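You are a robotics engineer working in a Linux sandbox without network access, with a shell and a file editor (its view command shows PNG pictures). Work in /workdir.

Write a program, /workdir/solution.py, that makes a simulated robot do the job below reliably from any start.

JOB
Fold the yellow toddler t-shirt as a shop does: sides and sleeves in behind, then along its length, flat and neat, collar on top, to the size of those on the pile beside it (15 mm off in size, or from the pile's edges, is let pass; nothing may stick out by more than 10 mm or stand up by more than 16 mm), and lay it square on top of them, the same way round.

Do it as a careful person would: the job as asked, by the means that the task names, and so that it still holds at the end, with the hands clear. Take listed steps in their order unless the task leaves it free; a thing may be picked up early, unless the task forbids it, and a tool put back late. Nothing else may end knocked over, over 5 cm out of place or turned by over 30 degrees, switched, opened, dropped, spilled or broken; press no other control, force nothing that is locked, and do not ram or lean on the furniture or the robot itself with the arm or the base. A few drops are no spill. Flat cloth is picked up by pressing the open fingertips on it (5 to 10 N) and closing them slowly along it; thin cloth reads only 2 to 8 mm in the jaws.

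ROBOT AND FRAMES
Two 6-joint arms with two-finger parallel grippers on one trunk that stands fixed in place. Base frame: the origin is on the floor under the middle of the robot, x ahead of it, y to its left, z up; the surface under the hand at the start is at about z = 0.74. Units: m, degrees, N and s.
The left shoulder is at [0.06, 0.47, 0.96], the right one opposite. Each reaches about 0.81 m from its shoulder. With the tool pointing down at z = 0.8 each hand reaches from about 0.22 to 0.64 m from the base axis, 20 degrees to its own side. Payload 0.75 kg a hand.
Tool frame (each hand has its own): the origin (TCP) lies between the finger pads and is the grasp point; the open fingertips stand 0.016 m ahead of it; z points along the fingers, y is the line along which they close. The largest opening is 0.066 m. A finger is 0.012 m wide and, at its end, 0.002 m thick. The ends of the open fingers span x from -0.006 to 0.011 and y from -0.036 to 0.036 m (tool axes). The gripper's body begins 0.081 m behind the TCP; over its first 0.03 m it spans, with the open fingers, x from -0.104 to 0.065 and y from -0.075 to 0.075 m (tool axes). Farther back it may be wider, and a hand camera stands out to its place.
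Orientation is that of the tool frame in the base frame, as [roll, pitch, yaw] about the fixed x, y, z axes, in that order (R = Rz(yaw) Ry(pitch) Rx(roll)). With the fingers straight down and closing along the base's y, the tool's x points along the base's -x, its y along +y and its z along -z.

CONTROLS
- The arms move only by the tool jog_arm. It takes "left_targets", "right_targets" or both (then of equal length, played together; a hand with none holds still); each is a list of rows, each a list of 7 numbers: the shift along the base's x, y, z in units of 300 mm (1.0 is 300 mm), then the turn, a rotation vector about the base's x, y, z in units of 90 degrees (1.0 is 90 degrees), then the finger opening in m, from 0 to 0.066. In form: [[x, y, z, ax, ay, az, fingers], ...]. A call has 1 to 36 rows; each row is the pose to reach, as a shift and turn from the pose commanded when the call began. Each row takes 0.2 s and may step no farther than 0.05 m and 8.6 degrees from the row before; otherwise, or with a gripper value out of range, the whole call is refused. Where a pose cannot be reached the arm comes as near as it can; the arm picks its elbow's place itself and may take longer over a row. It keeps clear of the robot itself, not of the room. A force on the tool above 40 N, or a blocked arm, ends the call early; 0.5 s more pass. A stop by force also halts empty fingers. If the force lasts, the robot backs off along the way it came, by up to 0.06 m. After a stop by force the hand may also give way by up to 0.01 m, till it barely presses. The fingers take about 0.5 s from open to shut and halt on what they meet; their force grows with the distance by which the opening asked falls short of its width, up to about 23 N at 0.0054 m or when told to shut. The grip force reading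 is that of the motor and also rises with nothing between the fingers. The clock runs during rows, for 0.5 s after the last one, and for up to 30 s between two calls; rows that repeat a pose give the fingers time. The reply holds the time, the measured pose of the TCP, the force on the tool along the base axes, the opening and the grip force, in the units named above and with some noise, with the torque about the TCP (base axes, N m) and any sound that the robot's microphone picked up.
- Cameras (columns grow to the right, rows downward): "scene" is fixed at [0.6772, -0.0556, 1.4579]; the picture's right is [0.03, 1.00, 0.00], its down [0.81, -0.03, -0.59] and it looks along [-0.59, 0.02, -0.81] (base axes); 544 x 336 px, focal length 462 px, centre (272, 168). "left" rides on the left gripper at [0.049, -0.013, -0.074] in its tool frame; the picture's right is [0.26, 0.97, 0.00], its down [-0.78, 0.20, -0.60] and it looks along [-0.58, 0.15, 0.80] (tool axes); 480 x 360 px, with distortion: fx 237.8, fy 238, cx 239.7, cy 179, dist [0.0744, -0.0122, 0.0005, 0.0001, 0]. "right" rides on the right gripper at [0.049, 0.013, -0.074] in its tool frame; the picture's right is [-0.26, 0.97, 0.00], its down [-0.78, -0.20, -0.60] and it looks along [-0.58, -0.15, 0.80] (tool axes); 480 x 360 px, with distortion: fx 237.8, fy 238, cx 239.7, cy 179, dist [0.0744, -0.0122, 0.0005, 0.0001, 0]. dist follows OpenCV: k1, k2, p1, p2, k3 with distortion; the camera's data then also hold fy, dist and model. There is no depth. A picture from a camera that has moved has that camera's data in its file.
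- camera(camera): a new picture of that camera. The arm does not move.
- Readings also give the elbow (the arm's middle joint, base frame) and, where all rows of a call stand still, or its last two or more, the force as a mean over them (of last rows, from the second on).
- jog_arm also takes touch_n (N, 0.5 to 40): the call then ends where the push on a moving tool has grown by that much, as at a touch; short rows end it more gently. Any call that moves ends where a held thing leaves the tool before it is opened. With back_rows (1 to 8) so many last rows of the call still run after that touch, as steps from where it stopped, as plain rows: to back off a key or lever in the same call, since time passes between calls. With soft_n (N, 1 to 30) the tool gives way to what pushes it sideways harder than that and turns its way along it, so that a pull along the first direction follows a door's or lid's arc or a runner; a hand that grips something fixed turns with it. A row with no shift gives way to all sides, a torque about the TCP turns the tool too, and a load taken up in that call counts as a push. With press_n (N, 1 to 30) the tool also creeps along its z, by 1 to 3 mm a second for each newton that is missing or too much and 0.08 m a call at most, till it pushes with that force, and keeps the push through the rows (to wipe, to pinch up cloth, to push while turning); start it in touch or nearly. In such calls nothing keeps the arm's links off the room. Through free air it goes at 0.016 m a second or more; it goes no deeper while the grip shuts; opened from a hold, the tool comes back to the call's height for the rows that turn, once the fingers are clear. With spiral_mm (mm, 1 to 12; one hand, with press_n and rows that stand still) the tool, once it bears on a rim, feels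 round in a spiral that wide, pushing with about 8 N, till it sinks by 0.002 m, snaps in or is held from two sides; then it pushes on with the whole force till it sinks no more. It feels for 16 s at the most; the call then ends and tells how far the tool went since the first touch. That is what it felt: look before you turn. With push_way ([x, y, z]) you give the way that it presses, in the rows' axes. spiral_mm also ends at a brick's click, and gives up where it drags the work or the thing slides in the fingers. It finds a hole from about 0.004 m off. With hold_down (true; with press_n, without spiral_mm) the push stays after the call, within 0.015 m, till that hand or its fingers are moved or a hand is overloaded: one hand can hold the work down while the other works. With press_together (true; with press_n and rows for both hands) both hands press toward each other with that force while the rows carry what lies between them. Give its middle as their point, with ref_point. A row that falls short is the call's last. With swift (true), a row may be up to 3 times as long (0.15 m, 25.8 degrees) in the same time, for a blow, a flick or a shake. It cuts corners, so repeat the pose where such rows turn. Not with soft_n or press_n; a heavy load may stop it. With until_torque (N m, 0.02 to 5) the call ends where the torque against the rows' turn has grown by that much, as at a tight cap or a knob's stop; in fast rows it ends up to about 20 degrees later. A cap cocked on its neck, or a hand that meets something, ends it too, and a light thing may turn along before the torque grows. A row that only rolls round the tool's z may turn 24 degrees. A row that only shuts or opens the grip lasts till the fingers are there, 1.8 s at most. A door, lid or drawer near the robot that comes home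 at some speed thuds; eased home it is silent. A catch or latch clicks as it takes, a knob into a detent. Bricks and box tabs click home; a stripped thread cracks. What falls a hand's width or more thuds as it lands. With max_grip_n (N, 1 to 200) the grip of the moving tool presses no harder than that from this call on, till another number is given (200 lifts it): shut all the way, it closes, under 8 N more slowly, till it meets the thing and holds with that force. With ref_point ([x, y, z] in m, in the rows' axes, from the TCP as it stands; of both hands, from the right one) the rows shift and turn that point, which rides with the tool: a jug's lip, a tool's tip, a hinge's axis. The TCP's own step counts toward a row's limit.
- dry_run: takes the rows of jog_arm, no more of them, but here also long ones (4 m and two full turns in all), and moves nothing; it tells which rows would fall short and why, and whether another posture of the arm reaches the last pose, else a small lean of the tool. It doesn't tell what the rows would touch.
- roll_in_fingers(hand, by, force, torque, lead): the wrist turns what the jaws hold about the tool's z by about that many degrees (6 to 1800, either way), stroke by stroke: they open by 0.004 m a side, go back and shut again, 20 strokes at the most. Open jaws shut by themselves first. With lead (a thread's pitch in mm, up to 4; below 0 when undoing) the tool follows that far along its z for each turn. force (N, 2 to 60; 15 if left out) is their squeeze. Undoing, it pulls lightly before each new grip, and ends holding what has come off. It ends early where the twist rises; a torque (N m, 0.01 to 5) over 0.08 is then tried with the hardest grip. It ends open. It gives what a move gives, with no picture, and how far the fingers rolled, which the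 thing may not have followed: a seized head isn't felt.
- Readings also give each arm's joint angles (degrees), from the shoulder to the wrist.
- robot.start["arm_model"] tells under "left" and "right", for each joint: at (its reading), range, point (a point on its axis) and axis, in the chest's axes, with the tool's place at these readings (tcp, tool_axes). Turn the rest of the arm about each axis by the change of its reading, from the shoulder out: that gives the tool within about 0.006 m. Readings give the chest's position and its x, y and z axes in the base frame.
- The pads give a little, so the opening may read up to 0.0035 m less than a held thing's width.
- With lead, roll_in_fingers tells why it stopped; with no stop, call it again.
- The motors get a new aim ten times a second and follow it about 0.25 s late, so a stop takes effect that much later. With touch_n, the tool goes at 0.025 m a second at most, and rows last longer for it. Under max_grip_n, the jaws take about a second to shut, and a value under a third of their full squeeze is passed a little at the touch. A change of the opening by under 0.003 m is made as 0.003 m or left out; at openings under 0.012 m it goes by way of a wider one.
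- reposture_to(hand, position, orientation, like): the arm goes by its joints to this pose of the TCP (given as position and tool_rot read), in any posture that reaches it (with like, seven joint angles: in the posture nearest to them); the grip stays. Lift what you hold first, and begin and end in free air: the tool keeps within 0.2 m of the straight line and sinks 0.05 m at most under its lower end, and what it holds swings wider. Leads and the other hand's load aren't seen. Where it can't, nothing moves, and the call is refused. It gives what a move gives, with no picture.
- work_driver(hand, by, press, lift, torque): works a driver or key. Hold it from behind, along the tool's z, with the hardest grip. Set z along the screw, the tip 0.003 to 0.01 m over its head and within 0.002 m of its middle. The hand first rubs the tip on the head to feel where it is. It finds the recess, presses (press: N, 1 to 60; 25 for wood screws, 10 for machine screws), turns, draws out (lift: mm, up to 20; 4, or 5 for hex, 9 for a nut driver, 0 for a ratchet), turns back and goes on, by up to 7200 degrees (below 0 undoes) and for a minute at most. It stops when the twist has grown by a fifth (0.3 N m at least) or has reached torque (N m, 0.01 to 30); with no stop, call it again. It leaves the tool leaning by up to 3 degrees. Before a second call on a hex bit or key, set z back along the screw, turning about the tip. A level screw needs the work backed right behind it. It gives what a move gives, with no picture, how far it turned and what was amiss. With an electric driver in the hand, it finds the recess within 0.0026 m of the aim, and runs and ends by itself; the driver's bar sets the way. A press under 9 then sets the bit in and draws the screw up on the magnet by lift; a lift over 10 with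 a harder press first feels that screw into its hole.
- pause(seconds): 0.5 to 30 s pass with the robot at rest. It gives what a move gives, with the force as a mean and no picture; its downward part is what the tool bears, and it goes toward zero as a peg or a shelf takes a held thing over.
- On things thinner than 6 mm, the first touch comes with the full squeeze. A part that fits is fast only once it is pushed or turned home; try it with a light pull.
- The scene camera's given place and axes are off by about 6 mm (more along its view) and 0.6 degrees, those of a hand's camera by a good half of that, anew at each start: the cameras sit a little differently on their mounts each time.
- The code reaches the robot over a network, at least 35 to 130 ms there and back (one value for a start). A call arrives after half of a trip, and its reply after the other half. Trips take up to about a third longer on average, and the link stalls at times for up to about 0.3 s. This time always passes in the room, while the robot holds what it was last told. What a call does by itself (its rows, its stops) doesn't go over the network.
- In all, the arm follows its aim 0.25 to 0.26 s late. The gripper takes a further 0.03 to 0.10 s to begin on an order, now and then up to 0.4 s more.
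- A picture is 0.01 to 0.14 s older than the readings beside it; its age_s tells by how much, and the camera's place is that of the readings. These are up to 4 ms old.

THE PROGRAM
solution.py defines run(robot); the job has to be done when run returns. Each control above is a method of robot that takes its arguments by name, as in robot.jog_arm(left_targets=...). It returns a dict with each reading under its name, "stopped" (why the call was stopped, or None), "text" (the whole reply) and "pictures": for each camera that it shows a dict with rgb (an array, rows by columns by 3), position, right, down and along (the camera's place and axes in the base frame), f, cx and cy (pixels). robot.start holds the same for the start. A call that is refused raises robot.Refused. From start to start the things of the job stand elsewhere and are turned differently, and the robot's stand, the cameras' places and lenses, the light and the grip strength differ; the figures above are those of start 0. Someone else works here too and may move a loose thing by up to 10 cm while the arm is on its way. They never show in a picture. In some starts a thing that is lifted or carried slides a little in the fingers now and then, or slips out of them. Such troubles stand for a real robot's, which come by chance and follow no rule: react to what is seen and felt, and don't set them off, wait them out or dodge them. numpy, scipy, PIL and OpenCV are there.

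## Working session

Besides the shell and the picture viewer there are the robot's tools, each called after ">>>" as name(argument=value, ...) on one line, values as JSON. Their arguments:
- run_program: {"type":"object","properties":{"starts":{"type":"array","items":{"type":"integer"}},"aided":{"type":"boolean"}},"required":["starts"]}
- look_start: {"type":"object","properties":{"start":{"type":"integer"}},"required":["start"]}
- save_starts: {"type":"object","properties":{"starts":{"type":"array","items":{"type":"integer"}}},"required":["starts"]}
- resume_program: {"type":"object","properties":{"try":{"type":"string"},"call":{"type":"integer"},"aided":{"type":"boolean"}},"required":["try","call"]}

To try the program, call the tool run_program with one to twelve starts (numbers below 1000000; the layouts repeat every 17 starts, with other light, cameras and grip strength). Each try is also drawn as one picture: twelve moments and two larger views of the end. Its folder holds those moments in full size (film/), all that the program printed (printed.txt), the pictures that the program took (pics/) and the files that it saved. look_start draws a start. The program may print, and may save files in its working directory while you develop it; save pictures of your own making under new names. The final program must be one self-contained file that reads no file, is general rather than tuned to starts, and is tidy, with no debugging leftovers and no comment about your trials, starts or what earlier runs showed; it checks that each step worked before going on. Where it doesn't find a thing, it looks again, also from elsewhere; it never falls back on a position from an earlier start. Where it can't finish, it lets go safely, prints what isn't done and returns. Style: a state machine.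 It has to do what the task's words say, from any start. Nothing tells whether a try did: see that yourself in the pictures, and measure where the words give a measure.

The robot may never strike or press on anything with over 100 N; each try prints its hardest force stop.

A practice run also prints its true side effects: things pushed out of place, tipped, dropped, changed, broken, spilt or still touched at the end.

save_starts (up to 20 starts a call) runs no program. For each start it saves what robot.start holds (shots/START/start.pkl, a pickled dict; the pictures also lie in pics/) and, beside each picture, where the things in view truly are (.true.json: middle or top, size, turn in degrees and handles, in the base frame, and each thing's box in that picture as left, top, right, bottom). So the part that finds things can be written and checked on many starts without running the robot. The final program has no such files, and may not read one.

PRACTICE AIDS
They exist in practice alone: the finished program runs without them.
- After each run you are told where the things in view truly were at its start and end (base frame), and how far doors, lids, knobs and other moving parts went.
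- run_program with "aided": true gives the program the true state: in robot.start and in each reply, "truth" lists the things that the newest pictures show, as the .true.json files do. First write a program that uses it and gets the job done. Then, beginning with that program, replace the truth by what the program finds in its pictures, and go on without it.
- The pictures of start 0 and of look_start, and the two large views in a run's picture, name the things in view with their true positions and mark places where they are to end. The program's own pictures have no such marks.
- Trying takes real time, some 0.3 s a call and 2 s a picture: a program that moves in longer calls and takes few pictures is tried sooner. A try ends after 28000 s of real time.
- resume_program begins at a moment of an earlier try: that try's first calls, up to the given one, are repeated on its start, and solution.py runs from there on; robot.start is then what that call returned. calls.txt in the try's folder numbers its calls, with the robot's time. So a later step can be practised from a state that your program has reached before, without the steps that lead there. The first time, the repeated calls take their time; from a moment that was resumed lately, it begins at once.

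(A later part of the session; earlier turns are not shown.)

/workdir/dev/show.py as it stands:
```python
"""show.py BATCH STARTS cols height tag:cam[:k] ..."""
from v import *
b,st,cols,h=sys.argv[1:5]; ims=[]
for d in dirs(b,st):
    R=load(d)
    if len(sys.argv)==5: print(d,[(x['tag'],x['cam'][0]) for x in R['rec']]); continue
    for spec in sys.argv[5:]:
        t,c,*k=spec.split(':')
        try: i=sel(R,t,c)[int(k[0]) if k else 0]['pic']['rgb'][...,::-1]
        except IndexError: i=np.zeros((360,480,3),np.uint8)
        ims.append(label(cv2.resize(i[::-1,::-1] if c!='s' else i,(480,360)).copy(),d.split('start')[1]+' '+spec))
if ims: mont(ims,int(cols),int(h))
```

```bash
cd /workdir/dev/final; sed -n 346,700p c_job.py; cat d_dev.py e_variants.py build.sh
```

```text
                      fingers(goal, 0.004), fingers(goal, 0.012), fingers(goal, 0.04), step=0.012, turn=7)
        return self.locate

    def open_side(self):
        """The arm whose side is to be folded next, and the shirt's frame with v toward that side."""
        arm = next(arm for arm in self.arms if not self.folds[arm])
        return arm, self.shirt.facing(arm.side)

    def take_side(self, arm, side, part, at, width, outline, search):
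        """Pinch a part of one side while the other hand keeps away. Returns the nip, or None."""
        first = self.attempt(f"fold the {arm.name} {part} in", 4) == 1
        other = self.hands.other(arm)
        aside = Pose(np.array([0.33, 0.24 * other.side, 1.0]), attitude(0, -5))
        if np.linalg.norm(other.goal.tip - aside.tip) > 0.02:
            self.hands.go({other: aside})
        nips = {arm: Nip.plan(arm, at, side.V, width, attitude(side.yaw))}
        nips, recognised = self.hands.aim(nips, FLAT, None if self.stray else outline, search)
        self.stray = None
        held = (recognised or not first) and self.hands.take_hold(nips, FLAT)
        return held[arm] if held else None

    def fold_hem(self):
        """Lay the hem's corner over, past its place and back, so that the fold lies close."""
        arm, side = self.open_side()
        u, corner = self.stray or (0.0, HEM_CORNER)
        v = corner - HEM_GATHER
        nip = self.take_side(arm, side, "hem", side.at(u + 0.017, v), HEM_GATHER + 0.016, side.place(self.outline()), 0.024)
        if not nip:
            return self.check_side if arm in self.begun else self.locate
        self.begun.add(arm)
        end = nip.at + 0.003 * side.U - (2 * v - self.size[1] - HEM_SLACK) * side.V
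        carried = self.hands.swing(arm, end - 0.02 * side.V + 0.018 * UP, attitude(side.yaw), 12)
        if carried:
            self.hands.go({arm: Pose(end + 0.010 * UP, attitude(side.yaw), 0.0)}, rows=2)
        self.hands.let_go([arm], -0.035 * side.V, 0.018)
        return self.fold_sleeve if carried and not self.tries[f"fold the {arm.name} sleeve in"] else self.check_side

    def fold_sleeve(self):
        """Lay the sleeve over. The fold of the hem has drawn it a little toward the hem."""
        arm, side = self.open_side()
        second, drawn = any(self.folds.values()), 0.025
        u, cuff = self.stray or (0.267, CUFF)
        v, outline = cuff - SLEEVE_GATHER, side.moved(-drawn, 0).place(self.outline())
        if not self.take_side(arm, side, "sleeve", side.at(u, v), SLEEVE_GATHER + 0.013, outline, 0.04):
            return self.check_side
        end = side.at(min(u + drawn, 0.3), self.size[1] + SLEEVE_SLACK[second] - v, 0.028 if second else 0.02)
        self.hands.swing(arm, end, attitude(side.yaw), 18)
        self.hands.let_go([arm], -0.025 * side.V + 0.004 * UP, 0.02)
        return self.check_side

    def check_side(self):
        """Find the fold line, and go back to whatever still lies outside it."""
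        arm, _ = self.open_side()
        views = self.hands.look({arm: Pose(np.array([0.54, 0.03 * arm.side, 0.98]), attitude(0))})
        views += self.hands.look({arm: Pose(np.array([0.35, 0.15 * arm.side, 1.0]), attitude(0, -8))})
        views.append(self.hands.see(self.hands.other(arm)))
        edges, half, before = yellow_edges(views, FLAT._replace(height=0.004, radius=0.003)), self.size[1] / 2, self.shirt
        for search in (0.024, 0.104):
            fit, good = fit_outline(edges, lambda *fold: self.outline({arm: fold}), [*before.pose, half, half],
                                    [0.03, 0.03, 0.1, 0.015, 0.015], search)
            found = len(good) > max(100, 0.4 * len(edges))
            if found:
                self.shirt = Frame.fitted(fit)
                break
        u, v = self.shirt.facing(arm.side).local(edges).T
        out = np.flatnonzero((v > half + 0.025) & (v < CUFF + 0.03) & (u > -0.03) & (u < LENGTH))
        dev_fit(self, f"side {arm.name} folds {mm(fit[3:])} {len(good)}/{len(edges)} out {len(out)} {mm(np.sort(v)[-5:])}")  # DEV
        if len(out) < 10:
            self.folds[arm] = tuple(fit[3:])
            if not found or np.linalg.norm(self.shirt.o - before.o) > 0.03:
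                return self.locate
            return self.fold_length if all(self.folds.values()) else self.fold_hem
        hem = out[u[out] < 0.06]
        if len(hem) >= 10:
            corner = hem[np.argsort(v[hem])[-3]]
            self.stray = (max(u[corner] - 0.01, 0), v[corner]) if v[corner] < HEM_CORNER - 0.015 else None
            return self.fold_hem
        corner = out[np.argsort(v[out])[-3]]
        self.stray = (u[corner], v[corner]) if v[corner] < CUFF - 0.05 else None
        return self.fold_sleeve

    def fold_length(self):
        """Take the hem with both hands, draw the shirt back by it and lay it over the collar."""
        self.undone = STEPS[1:]
        first, hands = self.attempt("fold the shirt along its length", 4) == 1, self.hands
        edges = yellow_edges(hands.look(hands.pair(self.shirt, 0.17, 0.11, 0.21, OPEN)), STRIP)
        end = self.shirt.local(edges[edges[:, 2:] @ self.shirt.U[:2] < -0.8])[:, 0]
        guess = [*self.shirt.pose, *self.folds[self.arms[0]], *self.folds[self.arms[1]], np.median(end) if len(end) > 20 else 0.0]
        fit, good = fit_outline(edges, strip_outline, guess, [0.03, 0.03, 0.1, 0.015, 0.015, 0.015, 0.015, 0.005], 0.024)
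        if len(good) < 150:
            return self.locate
        strip, outline, grip = Frame.fitted(fit), strip_outline(*fit[3:]), fit[7] + STRIP_GATHER
        self.shirt = strip
        dev_fit(self, f"strip folds {mm(fit[3:])} {len(good)}/{len(edges)} end {mm(guess[-1])}")  # DEV
        poses = hands.pair(strip, 0, 0, 0)
        nips = {arm: Nip.plan(arm, strip.at(grip, arm.side * (edge - 0.022)), -strip.U, STRIP_GATHER + 0.014, poses[arm].rot, 6)
                for arm, edge in zip(self.arms, fit[[3, 5]])}
        nips, recognised = hands.aim(nips, STRIP, strip.place(outline), 0.016)
        nips = (recognised or not first) and hands.take_hold(nips, STRIP)
        if not nips:
            return self.locate

        left, right = (nips[arm].at for arm in self.arms)
        hem, half, back = Frame((left + right) / 2, strip.yaw), (left - right) @ strip.V / 2, 0.045
        way = [(0, 0.03), (-back / 2, 0.08), (-back, 0.125), (0.01 - back, 0.16), (0.08 - back, 0.172), (0.16 - back, 0.155)]
        carried = hands.go(*[hands.pair(hem, u, half, z) for u, z in way], step=0.028, learn=0.5)
        if not carried or min(arm.opening for arm in self.arms) < LEAST_HELD:
            hands.go(hands.pair(hem, 0, half, min(self.arms[0].goal.tip[2] - TABLE, 0.1)), hands.pair(hem, -0.01, half, 0.025), step=0.028)
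            hands.let_go(self.arms, -0.01 * hem.U, 0.024)
            return self.locate

        neck = strip.moved(NECK - 0.045 - back, 0)
        edges = near(yellow_edges([hands.see(arm) for arm in self.arms], STRIP), neck.o, 0.14)
        collar, good = fit_outline(edges, lambda: outline - [NECK, 0], neck.pose, [0.03, 0.02, 0.05], 0.04)
        self.shirt = Frame.fitted(collar).moved(-NECK, 0)
        dev_fit(self, f"collar {mm(collar[:2] - neck.o[:2])} {len(good)}/{len(edges)}")  # DEV
        self.shirt = self.shirt.moved(0, (fit[4] - fit[6]) / 2).facing(self.pile.side)
        reach = min(2 * (LENGTH - self.size[0]) - FOLD_SLACK, NECK)
        end = self.shirt.moved(reach - grip, -0.9 * SHEAR, -math.degrees(SHEAR / 0.19))
        hands.go(hands.pair(end, -0.055, half, 0.125), hands.pair(end, -0.02, half, 0.08), hands.pair(end, 0, half, 0.04),
                 step=0.022, hold=1, learn=0.8)
        hands.let_go(self.arms, 0.025 * end.U + 0.004 * UP, 0.024)
        return self.check_pack

    def check_pack(self):
        views = [view for u in (0.29, 0.335) for view in self.hands.look(self.hands.pair(self.shirt, u, 0.10, 0.17, OPEN))]
        if not self.find_pack(views, self.shirt.moved(LENGTH - self.size[0] / 2, 0)):
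            return self.seek_pack
        self.undone = STEPS[2:]
        return self.seek_pile

    # ------------------------------------------------------------ onto the pile

    def seek_pile(self):
        self.attempt("keep track of the pile", 4)
        self.find_pile([self.carrier])
        return self.slide

    def seek_pack(self):
        """Look all over for the folded shirt. If it has fallen open, it is folded again."""
        self.attempt("find the folded shirt", 3)
        views = [view for place in WIDE_TOUR for view in self.hands.look_down(*place)]
        middle, area = largest_patch(views, "yellow", TABLE + PACK.height)
        if area and abs(self.pile.local(middle)).max() < 0.12:
            raise GiveUp("the shirt has not come down on the pile as it should")
        if area > 1.5 * self.size.prod():
            return self.locate
        if area < 0.5 * self.size.prod() or not self.find_pack(views, Frame(middle, self.pack.yaw, self.pile.side)):
            return self.seek_pack
        self.undone = STEPS[2:]
        return self.seek_pile

    def beside_pile(self):
        """Where the pack has to lie to be turned over onto the pile; closer to it where the arm is stretched."""
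        goal = self.pile.moved(LANDING[0], self.size[1] + 0.010 + SHEAR / 4)
        if np.linalg.norm((goal.at(PACK_GRIP, self.size[1] / 2) - self.carrier.shoulder)[:2]) > 0.61:
            goal = goal.moved(0, -0.006)
        return Frame([max(goal.o[0], 0.275), goal.o[1]], goal.yaw, goal.side)

    def slide(self):
        """Press two fingertips on the pack and slide it next to the pile, turned as that is."""
        first = self.attempt("slide the shirt to the pile", 8) == 1
        hands, arm, pack, goal = self.hands, self.carrier, self.pack, self.beside_pile()

        def fingers(share, z):
            return {arm: Pose(pack.o + (goal.o - pack.o) * share + z * UP, attitude(pack.yaw + (goal.yaw - pack.yaw) * share))}

        hands.hover({arm: Pose(pack.at(0, -0.1 * first, 0.15), attitude(pack.yaw))}, fingers(0, 0.09), fingers(0, 0.055))
        hands.go(fingers(0, 0.01), step=0.02, hold=1)
        hands.go(*[fingers(share, 0.01) for share in (0.25, 0.5, 0.75, 1)], step=0.018, turn=7, hold=1)
        hands.steer(arm)
        hands.go(fingers(1, 0.01), fingers(1, 0.07), step=0.02)
        return self.check_slide

    def check_slide(self):
        goal = self.beside_pile()
        views = self.hands.look_over(self.carrier, goal, [(0.025, v) for v in (0.02, -0.06, -0.16, -0.24)], self.pile_top)
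        if not self.find_pack(views[:2], goal):
            return self.seek_pack
        if self.refit_pile(views[2:], 0.004) is None:
            return self.seek_pile
        goal = self.beside_pile()
        u, v = goal.local(self.pack.o)
        off = max(abs(u) / 0.006, abs(v - 0.003) / 0.011, abs(self.pack.yaw - goal.yaw) / 3)
        dev_slid(self, u, v, self.pack.yaw - goal.yaw)  # DEV
        return self.take_pack if off < 1 + 0.5 * (self.tries["slide the shirt to the pile"] - 1) else self.slide

    def carry(self, v, z, lean=0.0):
        """The carrier with the pack's edge at v and z from the middle of the pile's top, its fingers leaning back."""
        pile, (nip, scoop, along) = self.pile, self.nip
        u0, v0 = pile.local(nip.at)
        share = np.clip((v - 0.06) / (v0 - 0.06), 0, 1)
        rot = tilt(about(UP, (pile.yaw - self.pack.yaw) * (1 - share)) @ nip.rot, pile.V, lean + scoop)
        return {self.carrier: Pose(pile.at(along + (u0 - along) * share, v, z), rot, 0.0)}

    def take_pack(self):
        """Pinch the pack's edge that is away from the pile, lift it and see that every layer has come along."""
        deeper = 0.005 * (self.attempt("lift the folded shirt", 4) - 1)
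        hands, arm, pack, gather = self.hands, self.carrier, self.pack, PACK_GATHER + deeper
        for u, scoop in ((PACK_GRIP, 8), (PACK_GRIP, 4), (PACK_GRIP - 0.012, 4), (PACK_GRIP - 0.024, 0)):
            nip = Nip.plan(arm, pack.at(u, self.pack_size[1] / 2 - gather), pack.V, gather + 0.018, attitude(pack.yaw), scoop)
            if hands.can_reach(arm, [nip.pose(1, PACK.hover), nip.pose(1, 0, 2), nip.pose(0, 0, 2)]):
                break
        seen = hands.aim({arm: nip}, PACK, pack.place(pack_outline(*self.pack_size)), choose=lambda edges: self.pack_edges(edges, pack))[0]
        nips = hands.take_hold({arm: nip._replace(at=pack.at(u, pack.local(seen[arm].at)[1]))}, PACK)
        if not nips:
            return self.check_slide
        self.nip = nips[arm], scoop, u + LANDING[0]
        v, table = self.pile.local(nips[arm].at)[1], TABLE - self.pile_top
        lifted = hands.go(self.carry(v - 0.005, table + 0.035, -scoop), self.carry(v - 0.03, table + 0.07),
                          self.carry(v - 0.08, table + 0.11), step=0.018, turn=7, learn=0.5)
        view, edge = hands.see(), pack.local(nips[arm].at)[1] + gather
        strip = level_grid(np.linspace(-0.05, 0.05, 21), edge - np.linspace(0.014, 0.03, 5), 0.003) @ pack.axes.T + pack.o
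        left = view.sample(view.yellow, strip).mean()
        LOG(f"    LIFTED {arm.opening} left {left:.2f} table {view.sample(view.table, strip).mean():.2f} u {mm(u)} scoop {scoop}")  # DEV
        if lifted and arm.opening > LEAST_HELD and left < 0.6:
            return self.turn_over
        hands.go(self.carry(v - 0.03, table + 0.07), self.carry(v, table + 0.03, -scoop), step=0.018, turn=7)
        hands.let_go([arm], 0.03 * pack.V, 0.024)
        return self.check_slide

    def turn_over(self):
        """Carry the edge across the pile, so that the pack rolls over onto it, and draw it to the pile's far edge."""
        hands, arm = self.hands, self.carrier
        end = -self.pack.local(self.nip[0].at)[1] - LANDING[1]
        for lean in LANDING_LEAN * np.array([1, 0.7, 0.4, 0]):
            way = [(0.10, 0.10, 0), (RESERVE + 0.027, 0.125, 0), (RESERVE - 0.028, 0.11, lean / 3),
                   (end + RESERVE + 0.014, 0.07, 0.7 * lean), (end + RESERVE, 0.03, lean)]
            if hands.can_reach(arm, [self.carry(*place)[arm] for place in way + [(end - 0.05, 0.03, lean)]]):
                break
        end -= 0.007 * (1 - lean / LANDING_LEAN)
        hands.go(*[self.carry(*place) for place in way[:2]], step=0.018, turn=7, learn=0.6)
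        if arm.opening > LEAST_HELD:
            hands.go(*[self.carry(*place) for place in way[2:]], step=0.018, turn=7, hold=1, learn=0.6)
        if arm.opening > LEAST_HELD:
            edges = blue_edges([hands.see(arm)], self.pile_top)
            u, v = self.pile.local(edges).T
            off = (v + self.size[1] / 2 - ROUNDING)[(edges[:, 2:] @ self.pile.V[:2] < -0.8) & (abs(u) < 0.07)]
            off = off[abs(off) < 0.03]
            dev_result(self, f"held lean {lean} end {mm(end)} edge {len(off)} moved {mm(np.median(off)) if len(off) else None} o {arm.opening}")  # DEV
            if len(off) > 12 and abs(np.median(off)) > 0.004:
                self.pile = self.pile.moved(0, np.median(off))
            hands.go(self.carry(end, 0.03, lean), step=0.008, rows=2, hold=1)
            hands.steer(arm)
            hands.go(self.carry(end - 0.002, 0.02, lean), rows=2, hold=1)
        hands.let_go([arm], -0.05 * self.pile.V + 0.008 * UP, 0.02, lead=0.08)
        return self.inspect

    # ------------------------------------------------------------ neatening

    def inspect(self):
        """Measure the shirt on the pile, and choose what to put right."""
        pile, half = self.pile, self.size / 2
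        spots = [(0.025, -0.09), (-0.01, -0.04), (0.05, -0.01), (-0.01, 0.03), (0.04, 0.06)]
        views = self.hands.look_over(self.carrier, pile, spots, self.pile_top)
        clarity, neck_u, neck_v, _ = find_collar(views, pile, 0.013)
        if clarity < 0.012 or math.hypot(neck_u - half[0], neck_v) > 0.08:
            dev_result(self, f"nocollar {clarity:.3f}")  # DEV
            return self.seek_pack
        sides, fold = extents(views, pile, half)
        collar = neck_u + LENGTH - NECK - 0.002
        middles = (sides[0] - sides[1]) / 2
        turn = ((middles[1] - middles[0]) / 0.1 + (fold[0] - fold[1]) / 0.14) / 2
        shift = np.array([(collar - fold.mean()) / 2, middles.mean()])
        self.pack = pile.moved(*shift, math.degrees(turn))

        u, v, heights = relief(views, pile)
        inside = (u > 0.012 - fold.min()) & (u < neck_u - 0.015) & (v < sides[0].min() - 0.01) & (-v < sides[1].min() - 0.01)
        bumps = np.where(inside, ndi.grey_opening(np.nan_to_num(heights), 11) - SHIRT_THICKNESS, 0)

        beyond = np.r_[sides.ravel() - half[1], fold - half[0], collar - half[0]]
        size = np.array([collar + fold.mean(), sides.sum(0).mean()])
        faults = {"the shirt's size is off": abs(size - self.size).max() > EDGE_LIMIT,
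                  "the shirt is not square on the pile": beyond.min() < -EDGE_LIMIT or beyond.max() > STICK_OUT_LIMIT,
                  "the shirt is not flat": bumps.max() > STAND_UP_LIMIT}
        self.undone = [fault for fault, found in faults.items() if found]
        dev_result(self, f"seen neck {mm([neck_u, neck_v])} {clarity:.3f} sides {mm(sides)} fold {mm(fold)} shift {mm(shift)} turn {math.degrees(turn):.1f} bump {mm(bumps.max())} {self.undone}")  # DEV

        if not self.tries["pat"]:
            middle, ends = np.clip(shift[1], -0.01, 0.01), np.clip(fold, 0.075, 0.11)
            self.pats = [(PAT_INSET - np.interp(v, [-0.07, 0.07], ends[::-1]), middle + v) for v in (0.062, 0.021, -0.021, -0.062)]
            self.pats += [(u, middle + v) for u, v in PAT_SPOTS]
            return self.pat
        if abs(shift).max() + 0.06 * abs(turn) > SQUARE + 0.001 * self.tries["square"] and self.tries["square"] < 4:
            return self.square
        self.pats = []
        while bumps.max() > 0.012 and len(self.pats) < 3 and self.tries["pat"] < 4:
            k = np.unravel_index(bumps.argmax(), bumps.shape)
            self.pats.append((u[k], v[k]))
            bumps[np.hypot(u - u[k], v - v[k]) < 0.035] = 0
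        return self.pat if self.pats else None

    def pat(self):
        """Press the chosen spots down lightly, keeping off the pile's rounded edges, which would shoot it aside."""
        pile, half = self.pile, self.size / 2

        def fingers(u, v, z, push):
            tip = pile.at(np.clip(u, 0.021 - half[0], half[0] - 0.03), np.clip(v, 0.026 - half[1], half[1] - 0.026), z)
            rot = tilt(attitude(pile.yaw - 90 * pile.side), -pile.U, np.clip(260 * (0.31 - tip[0]), 0, 30))
            return {self.carrier: Pose(tip, rot, 0.0, push)}

        LOG(f"    PATS {mm(self.pats)}")  # DEV
        self.tries["pat"] += 1
        self.hands.hover(fingers(*self.pats[0], 0.065, 0))
        stroke = [(0.05, 0), (0.04, 0), (PAT_DEPTH, 2), (PAT_DEPTH, 2), (0.045, 0)]
        self.hands.go(*[fingers(*spot, *step) for spot in self.pats for step in stroke], step=0.047)
        return self.smooth_top if self.tries["pat"] == 1 else self.inspect

    def smooth_top(self):
        """Stroke the upper layers, which lagged as the pack was turned over, toward the edge that was held."""
        self.hands.see(self.carrier); dev_result(self, "patted")  # DEV
        start = Frame(self.pile.at(0.02, 0.005), self.pile.yaw - 90 * self.pile.side, z=self.pile_top + 0.009)
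        self.hands.drag(self.carrier, start, start.moved(SMOOTHING, 0), LIGHT, PILE_FRICTION * LIGHT * start.U)
        return self.inspect

    def square(self):
        """Press on the shirt's middle so firmly that all layers go along, and draw it square on the pile."""
        self.tries["square"] += 1
        pack, pile = self.pack, self.pile
        u, v = pile.local(pack.o)
        heading = -pile.side * ((45 - math.degrees(math.atan2(v, u))) % 180 - 45)
        start = Frame(pile.at(np.clip(u - 0.012, -0.03, 0.01), np.clip(v, -0.02, 0.02)), pile.yaw + heading, z=self.pile_top + 0.009)
        tips = np.array([start.at(0, sign * OPEN / 2) for sign in (1, -1)])
        moves = np.array([pile.at(*pack.local(tip), 0.009) - tip for tip in tips])
        ways = moves / np.maximum(np.linalg.norm(moves, axis=1), 0.003)[:, None]
        left, right = tips + np.clip(moves, -0.03, 0.03) + CREEP * ways
        end = Frame((left + right) / 2, start.yaw - math.degrees(math.asin(unit(left - right) @ start.U)), z=start.o[2])
        self.hands.drag(self.carrier, start, end, FIRM, PILE_FRICTION * FIRM * ways.mean(0))
        return self.inspect


def run(robot):
    Job(robot).run()


# ================================================================ development only
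import os, re, sys, pickle
DEV = dict(n=0, rec=[], seen={})
def LOG(x):
    with open("log.txt", "a") as f: f.write(x + "\n")
def mm(x): return np.round(1000 * np.asarray(x, float)).astype(int).tolist()
def dev_tag():
    f, names = sys._getframe(2), []
    while f:
        if isinstance(f.f_locals.get("self"), (Job, Rig)) and f.f_code.co_name not in ("run", "play", "go", "see", "look", "look_down", "look_over", "take_hold", "take_side") and "<" not in f.f_code.co_name: names.append(f.f_code.co_name)
        f = f.f_back
    return ".".join(names[::-1])
def dev_jog(rig, paths, L):
    DEV["n"] += 1; tag = dev_tag()
    LOG(f"[{DEV['n']} {tag}] t={L['clock']} " + " | ".join(l[:200] for l in L["text"].split("\n") if "row" in l or "sound" in l or "heard" in l))
    for a in paths:
        e = a.error(); h = a.name
        LOG(f"    {h[0]} tip={np.round(a.where()[0],4).tolist()} err={np.round(-1000*e[:3],1).tolist()} rerr={np.round(-np.degrees(e[3:]),1).tolist()} F={L[h+'_ft_force']} o={a.opening} g={L[h+'_finger_force']} q={np.degrees(a.q).round().astype(int).tolist()}")
def dev_dry(r): DEV["n"] += 1; LOG("    DRY " + r["text"][:200])
def dev_pic(arm, name, r):
    DEV["n"] += 1; t = r.get("truth") or []; t = t["things"] if isinstance(t, dict) else t
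    for x in t: DEV["seen"][x["name"].split()[1] if "folded" in x["name"] else x["name"].split()[0]] = x
    DEV["rec"].append(dict(pic=r["pictures"][name], n=DEV["n"], cam=name, tag=dev_tag(), q=arm.q if arm else None, opening=arm.opening if arm else None, truth=dict(DEV["seen"])))
def dev_loc(T, F):
    loc = lambda q: mm((np.array(q) - F.o) @ F.axes)
    return f"top {mm(T['top_z'] - F.o[2])} c {loc(T['centre'])} box {[loc(q) for q in T['corners']]} neck {loc(T['neck'])} own {[loc(q) for q in T['own_corners']]}"
def dev_fit(job, text):
    T = DEV["seen"].get("yellow"); F = job.shirt
    LOG(f"    FIT {text} at {F.o[:2].round(3)} {F.yaw:.1f} " + (dev_loc(T, F) if T else ""))
def dev_true_pile():
    B = DEV["seen"].get("blue"); return B and Frame(B["centre"], B["yaw"] + 90, 1, 0.78)
def dev_pile(job, tag, fit, good):
    T = dev_true_pile()
    LOG(f"    PILE {tag} size {mm(fit[3:])} {len(good)} " + (f"err {mm(T.local(job.pile.o))} {job.pile.yaw - T.yaw:.1f} true {T.o[:2]} {T.yaw}" if T else ""))
def dev_pack(job, guess, fit, good, edges):
    T = DEV["seen"].get("yellow")
    LOG(f"    PACK {mm(guess.local(job.pack.o))} {job.pack.yaw - guess.yaw:.1f} size {mm(fit[3:])} {len(good)}/{len(edges)} " + (dev_loc(T, job.pack) if T else ""))
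def dev_slid(job, u, v, turn):
    T, P = DEV["seen"].get("yellow"), dev_true_pile()
    LOG(f"    SLID {mm([u, v])} {turn:.1f} " + (dev_loc(T, Frame(P.at(0, 0.19), P.yaw)) if T and P else ""))
def dev_result(job, text):
    T, P = DEV["seen"].get("yellow"), dev_true_pile()
    LOG(f"    RESULT {text}" + (f"\n    TRUE {dev_loc(T, P)} pile {P.o[:2]} {P.yaw} mine {mm(P.local(job.pile.o))}" if T and P else ""))
def run(robot):
    m = re.search(r"start(\d+)", os.getcwd()); n = int(m.group(1)) if m else 0
    variant = VARIANTS[(n // 17) % len(VARIANTS)]; globals().update(variant); LOG(str(variant))
    job = Exp(robot)
    try: job.run()
    finally:
        LOG(f"UNDONE {job.undone}")
        pickle.dump(dict(rec=DEV["rec"], arms={a.name: dict(a.__dict__, goal=None) for a in job.arms}, nudge=job.hands.scene.nudge, pile=job.pile and job.pile.pose), open("rec.pkl", "wb"))
Exp = Job
OFF = {8: (0.015, 0.009), 9: (-0.009, 0.009), 10: (0.003, -0.003), 11: (0.003, 0.021)}
VARIANTS = [dict(SHEAR=(0.009, 0.013)[k % 2], RESERVE=(0.028, 0.038)[k // 2 % 2], FIRM=(15, 10, 15)[k // 4], LANDING=OFF.get(k, (0.003, 0.009)), SQUARE=0.004) for k in range(12)]
#!/bin/bash
# build.sh dev|final
cd /workdir/dev/final
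if [ "$1" = final ]; then cat a_motion.py b_vision.py c_job.py | grep -v '# DEV$' > /workdir/solution.py
else cat a_motion.py b_vision.py c_job.py d_dev.py e_variants.py > /workdir/solution.py; fi
python3 -m py_compile /workdir/solution.py && wc -l /workdir/solution.py
```

```bash
cd /workdir/runs; ls | tail -14; grep -v '^\[' 019_start1898/log.txt | grep -v '^    [lr] tip' | cut -c1-260 | sed -n '/check_pack/,$p' | head -70; cd /workdir/dev; python3 show.py 019 1898 4 300
```

```text
018_start1804
018_start1831
019_start1836
019_start1859
019_start1878
019_start1898
019_start1918
019_start1928
019_start1942
019_start1960
019_start1982
019_start2002
019_start2022
019_start2026
== check_pack
    PACK [-5, -3] 0.2 size [201, 177] 456/520 top 40 c [-15, 1, 12] box [[-97, 83, 23], [-95, -86, 12], [80, -80, 5], [84, 85, 5]] neck [88, 7, 2] own [[71, -38, 7], [71, 20, 5], [3, -44, 12], [5, 48, 15]]
== seek_pile
    turns [81. 55. 43. 60.]
    PILE far size [192, 172] 98 err [0, -4] 0.1 true [ 0.48  -0.498] -28.0
== slide
== check_slide
    PACK [-2, -1] 1.0 size [200, 174] 229/255 top 39 c [-13, 1, 12] box [[-94, 86, 24], [-95, -83, 13], [81, -79, 4], [84, 85, 4]] neck [89, 7, 2] own [[72, -39, 6], [72, 21, 4], [7, -44, 9], [9, 49, 14]]
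    PILE near size [190, 172] 416 err [0, -4] -0.2 true [ 0.48  -0.498] -28.0
    SLID [-3, -1] 1.3 top 39 c [-12, -1, 12] box [[-95, 82, 24], [-93, -86, 13], [83, -79, 4], [83, 85, 4]] neck [90, 7, 2] own [[74, -39, 6], [73, 21, 4], [8, -45, 9], [8, 48, 14]]
== take_pack
    DRY every row is in reach
    NEAR right [-2, 16] -0.6 41/48
   IK miss right 0.0155 [ 25.  70.  26. -10.  85.  53.]
   IK miss right 0.0155 [ 25.  70.  26. -10.  85.  53.]
    PINCH [('right', 0.0041, [1, -2, -7])]
    LIFTED 0.0037 left 0.47 table 0.30 u 2 scoop 8
== turn_over
    DRY every row is in reach
    RESULT held lean 45.0 end -76 edge 80 moved 0 o 0.0037
    TRUE top 38 c [15, 86, -4] box [[93, 199, -29], [-90, 98, -16], [-22, -46, 31], [134, 144, -38]] neck [90, 193, -36] own [[77, 133, -34], [84, 8, 19], [14, 132, -35], [61, 131, -28]] pile [ 0.48  -0.499] -27.0 mine [0, -3]
== inspect
    RESULT seen neck [123, 9] 0.027 sides [[93, 135], [80, 84]] fold [64, 99] shift [27, 16] turn -1.5 bump 16 ["the shirt's size is off", 'the shirt is not square on the pile']
    TRUE top 35 c [16, 80, -3] box [[89, 195, -31], [-90, 102, -13], [-18, -58, 18], [141, 130, -34]] neck [96, 189, -29] own [[80, 133, -35], [78, -12, 20], [12, 143, -31], [64, 134, -28]] pile [ 0.472 -0.517] -26.0 mine [-1, 17]
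== pat
    PATS [[-56, 72], [-63, 31], [-71, -11], [-78, -52], [-35, -45], [-35, 65], [10, 70], [55, 70], [55, -48], [10, -48]]
== smooth_top
    RESULT patted
    TRUE top 32 c [16, 82, -5] box [[87, 197, -34], [-92, 104, -19], [-23, -53, 16], [142, 131, -35]] neck [94, 190, -33] own [[80, 133, -35], [76, -13, 20], [11, 143, -33], [64, 134, -28]] pile [ 0.472 -0.517] -26.0 mine [-1, 17]
    DRAG want [-6, -11] 0.0 got [-4, -7, 0] [-6, -11, 0] F [ 0.6 -1.4  8.6] [4.6 2.7 5.2] [4.6 3.4 6.5]
== inspect
    RESULT seen neck [120, -58] 0.027 sides [[94, 138], [83, 86]] fold [65, 99] shift [25, 16] turn -1.1 bump 10 ["the shirt's size is off", 'the shirt is not square on the pile']
    TRUE top 32 c [16, 80, -5] box [[89, 194, -30], [-91, 102, -16], [-16, -61, 23], [140, 127, -35]] neck [96, 187, -30] own [[80, 132, -35], [76, -16, 18], [12, 143, -31], [63, 132, -28]] pile [ 0.472 -0.517] -26.0 mine [-1, 17]
== square
    DRAG want [-34, -2] 0.5 got [-37, 0, 0] [-35, -1, 0] F [ 1.3 -0.4 18.1] [ 8.5  1.3 10.6] [-4.5  3.1 17. ]
== inspect
    RESULT seen neck [50, -60] 0.028 sides [[94, 135], [99, 99]] fold [66, 64] shift [-1, 8] turn 6.1 bump 8 ["the shirt's size is off", 'the shirt is not square on the pile']
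    TRUE top 31 c [-3, 68, -1] box [[-103, 100, -21], [-51, -69, 23], [41, -77, 14], [80, 171, -28]] neck [84, 154, -34] own [[72, 104, -30], [47, -35, 17], [-2, 137, -28], [57, 110, -20]] pile [ 0.472 -0.518] -26.0 mine [-1, 18]
== square
    DRAG want [-3, -10] -6.3 got [-2, -2, 0] [-4, -10, 0] F [ 0.3 -0.1 19.6] [ 3.7  6.  13.8] [ 3.5  7.1 13.6]
== inspect
    RESULT seen neck [98, -30] 0.027 sides [[96, 130], [100, 100]] fold [65, 66] shift [23, 6] turn 4.7 bump 8 ["the shirt's size is off", 'the shirt is not square on the pile']
    TRUE top 30 c [-2, 64, -1] box [[-102, 103, -18], [-53, -71, 20], [40, -78, 12], [79, 170, -30]] neck [86, 144, -35] own [[72, 99, -31], [47, -37, 17], [0, 136, -26], [58, 106, -19]] pile [ 0.472 -0.518] -26.0 mine [-1, 18]
== square
    DRAG want [-26, 7] -4.7 got [-32, 5, 0] [-31, 5, 0] F [ 1.3 -0.3 18. ] [ 7.9 -0.8 10.7] [-1.3 -0.6 14.1]
== inspect
    RESULT seen neck [84, -33] 0.024 sides [[97, 128], [101, 102]] fold [81, 83] shift [7, 6] turn 3.9 bump 11 ["the shirt's size is off", 'the shirt is not square on the pile']
    TRUE top 31 c [-17, 62, 0] box [[-108, 109, -26], [-67, -73, 17], [29, -79, 15], [70, 161, -27]] neck [74, 134, -27] own [[61, 98, -29], [35, -38, 16], [-13, 134, -23], [45, 106, -17]] pile [ 0.471 -0.518] -26.0 mine [0, 18]
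== square
    DRAG want [-13, -1] -3.9 got [-20, 0, 0] [-13, 0, -1] F [ 2.  -0.3 12.8] [6.9 0.3 6.4] [-9.   0.7 13.6]
== inspect
    RESULT seen neck [80, -34] 0.024 sides [[99, 129], [102, 103]] fold [89, 91] shift [2, 6] turn 3.7 bump 10 ["the shirt's size is off", 'the shirt is not square on the pile']
    TRUE top 31 c [-24, 61, 0] box [[-114, 106, -29], [-81, -69, 19], [23, -80, 15], [61, 162, -24]] neck [67, 130, -27] own [[53, 98, -31], [30, -39, 17], [-22, 134, -21], [38, 107, -19]] pile [ 0.471 -0.518] -26.0 mine [0, 18]
UNDONE ["the shirt's size is off", 'the shirt is not square on the pile']
/workdir/runs/019_start1898 [('survey.find_shirt', 'l'), ('survey.find_shirt', 'r'), ('survey.find_shirt', 'l'), ('survey.find_shirt', 'r'), ('survey.find_shirt', 'l'), ('survey.find_shirt', 'r'), ('survey.find_shirt', 'l'), ('survey.find_shirt', 'r'), ('measure_pile.find_pile', 'r'), ('measure_pile', 'r'), ('measure_pile', 'r'), ('measure_pile', 'r'), ('locate.find_shirt', 'l'), ('locate.find_shirt', 'r'), ('locate.find_shirt', 'l'), ('locate.find_shirt', 'r'), ('locate.find_shirt', 'l'), ('locate.find_shirt', 'r'), ('locate.find_shirt', 'l'), ('locate.find_shirt', 'r'), ('fold_hem.aim', 'l'), ('fold_sleeve.aim', 'l'), ('check_side', 'l'), ('check_side', 'l'), ('check_side', 'r'), ('fold_hem.aim', 'r'), ('fold_sleeve.aim', 'r'), ('check_side', 'r'), ('check_side', 'r'), ('check_side', 'l'), ('fold_length', 'l'), ('fold_length', 'r'), ('fold_length.aim', 'l'), ('fold_length.aim', 'r'), ('fold_length', 'l'), ('fold_length', 'r'), ('check_pack', 'l'), ('check_pack', 'r'), ('check_pack', 'l'), ('check_pack', 'r'), ('seek_pile.find_pile', 'r'), ('check_slide', 'r'), ('check_slide', 'r'), ('check_slide', 'r'), ('check_slide', 'r'), ('take_pack.aim', 'r'), ('take_pack', 's'), ('turn_over',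 'r'), ('inspect', 'r'), ('inspect', 'r'), ('inspect', 'r'), ('inspect', 'r'), ('inspect', 'r'), ('smooth_top', 'r'), ('inspect', 'r'), ('inspect', 'r'), ('inspect', 'r'), ('inspect', 'r'), ('inspect', 'r'), ('inspect', 'r'), ('inspect', 'r'), ('inspect', 'r'), ('inspect', 'r'), ('inspect', 'r'), ('inspect', 'r'), ('inspect', 'r'), ('inspect', 'r'), ('inspect', 'r'), ('inspect', 'r'), ('inspect', 'r'), ('inspect', 'r'), ('inspect', 'r'), ('inspect', 'r'), ('inspect', 'r'), ('inspect', 'r'), ('inspect', 'r'), ('inspect', 'r'), ('inspect', 'r'), ('inspect', 'r')]
```

```bash
cd /workdir/runs; for d in 019_*; do echo "$d: $(sed -n '/== take_pack/,/== turn_over/p' $d/log.txt | grep -E 'NEAR|PINCH|LIFTED|IK miss' | tr -s ' ' | tr '\n' ';' | cut -c1-330)"; done; cd /workdir/dev; cat show.py; python3 show.py 019 1898,1982 3 360 take_pack.aim:r take_pack:s turn_over:r
```

```text
019_start1836:  NEAR right [-15, 4] 0.4 42/72; PINCH [('right', 0.0073, [-2, -4, -3])]; LIFTED 0.0068 left 0.00 table 0.12 u 2 scoop 8;
019_start1859:  IK miss right 0.0032 [ 46. 70. 37. -41. 65. 74.]; NEAR right [-15, 3] -0.7 39/70; PINCH [('right', 0.0048, [-1, -2, -9])]; LIFTED 0.0048 left 0.00 table 0.36 u 2 scoop 4;
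019_start1878:  NEAR right [-5, 16] -0.5 55/65; PINCH [('right', 0.0, [-3, -7, -3])]; PINCH [('right', 0.0, [0, -5, 3])]; PINCH [('right', 0.0, [1, -4, 3])]; NEAR right [-4, 16] 0.3 50/66; PINCH [('right', 0.0065, [-3, -8, -3])]; LIFTED 0.0041 left 0.00 table 1.00 u 2 scoop 8;
019_start1898:  NEAR right [-2, 16] -0.6 41/48; IK miss right 0.0155 [ 25. 70. 26. -10. 85. 53.]; IK miss right 0.0155 [ 25. 70. 26. -10. 85. 53.]; PINCH [('right', 0.0041, [1, -2, -7])]; LIFTED 0.0037 left 0.47 table 0.30 u 2 scoop 8;
019_start1918:  NEAR right [-12, 0] 0.2 51/78; PINCH [('right', 0.0061, [0, -4, -5])]; LIFTED 0.0059 left 0.00 table 1.00 u 2 scoop 8;
019_start1928:  NEAR right [-5, 1] -0.6 52/76; PINCH [('right', 0.0067, [0, -7, -8])]; LIFTED 0.0067 left 0.00 table 1.00 u 2 scoop 8;
019_start1942:  NEAR right [-12, -1] 0.1 53/76; PINCH [('right', 0.0043, [0, -7, -3])]; LIFTED 0.0043 left 0.00 table 1.00 u 2 scoop 8;
019_start1960:  NEAR right [-9, 8] -0.5 45/58; PINCH [('right', 0.0039, [-3, -6, -3])]; PINCH [('right', 0.0, [-2, -4, 0])]; PINCH [('right', 0.0, [2, -10, 1])]; NEAR right [-9, 7] 0.4 56/60; PINCH [('right', 0.0071, [2, -6, -7])]; LIFTED 0.0062 left 0.00 table 0.00 u 2 scoop 8;
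019_start1982:  NEAR right [-10, 6] -0.9 45/65; PINCH [('right', 0.0064, [-2, -3, -5])]; LIFTED 0.0062 left 0.08 table 0.89 u 2 scoop 8;
019_start2002:  NEAR right [-9, 0] -1.1 53/70; PINCH [('right', 0.0068, [0, -4, -6])]; LIFTED 0.0065 left 0.00 table 1.00 u 2 scoop 8;
019_start2022:  NEAR right [-11, 12] -0.2 47/60; PINCH [('right', 0.0058, [-1, -7, -5])]; LIFTED 0.0052 left 0.00 table 0.53 u 2 scoop 8;
019_start2026:  NEAR right [-12, -3] 0.3 61/84; PINCH [('right', 0.0073, [0, -8, -4])]; LIFTED 0.007 left 0.00 table 0.16 u 2 scoop 8;
"""show.py BATCH STARTS cols height tag:cam[:k] ..."""
from v import *
b,st,cols,h=sys.argv[1:5]; ims=[]
for d in dirs(b,st):
    R=load(d)
    if len(sys.argv)==5: print(d,[(x['tag'],x['cam'][0]) for x in R['rec']]); continue
    for spec in sys.argv[5:]:
        t,c,*k=spec.split(':')
        try: i=sel(R,t,c)[int(k[0]) if k else 0]['pic']['rgb'][...,::-1]
        except IndexError: i=np.zeros((360,480,3),np.uint8)
        ims.append(label(cv2.resize(i[::-1,::-1] if c!='s' else i,(480,360)).copy(),d.split('start')[1]+' '+spec))
if ims: mont(ims,int(cols),int(h))
```

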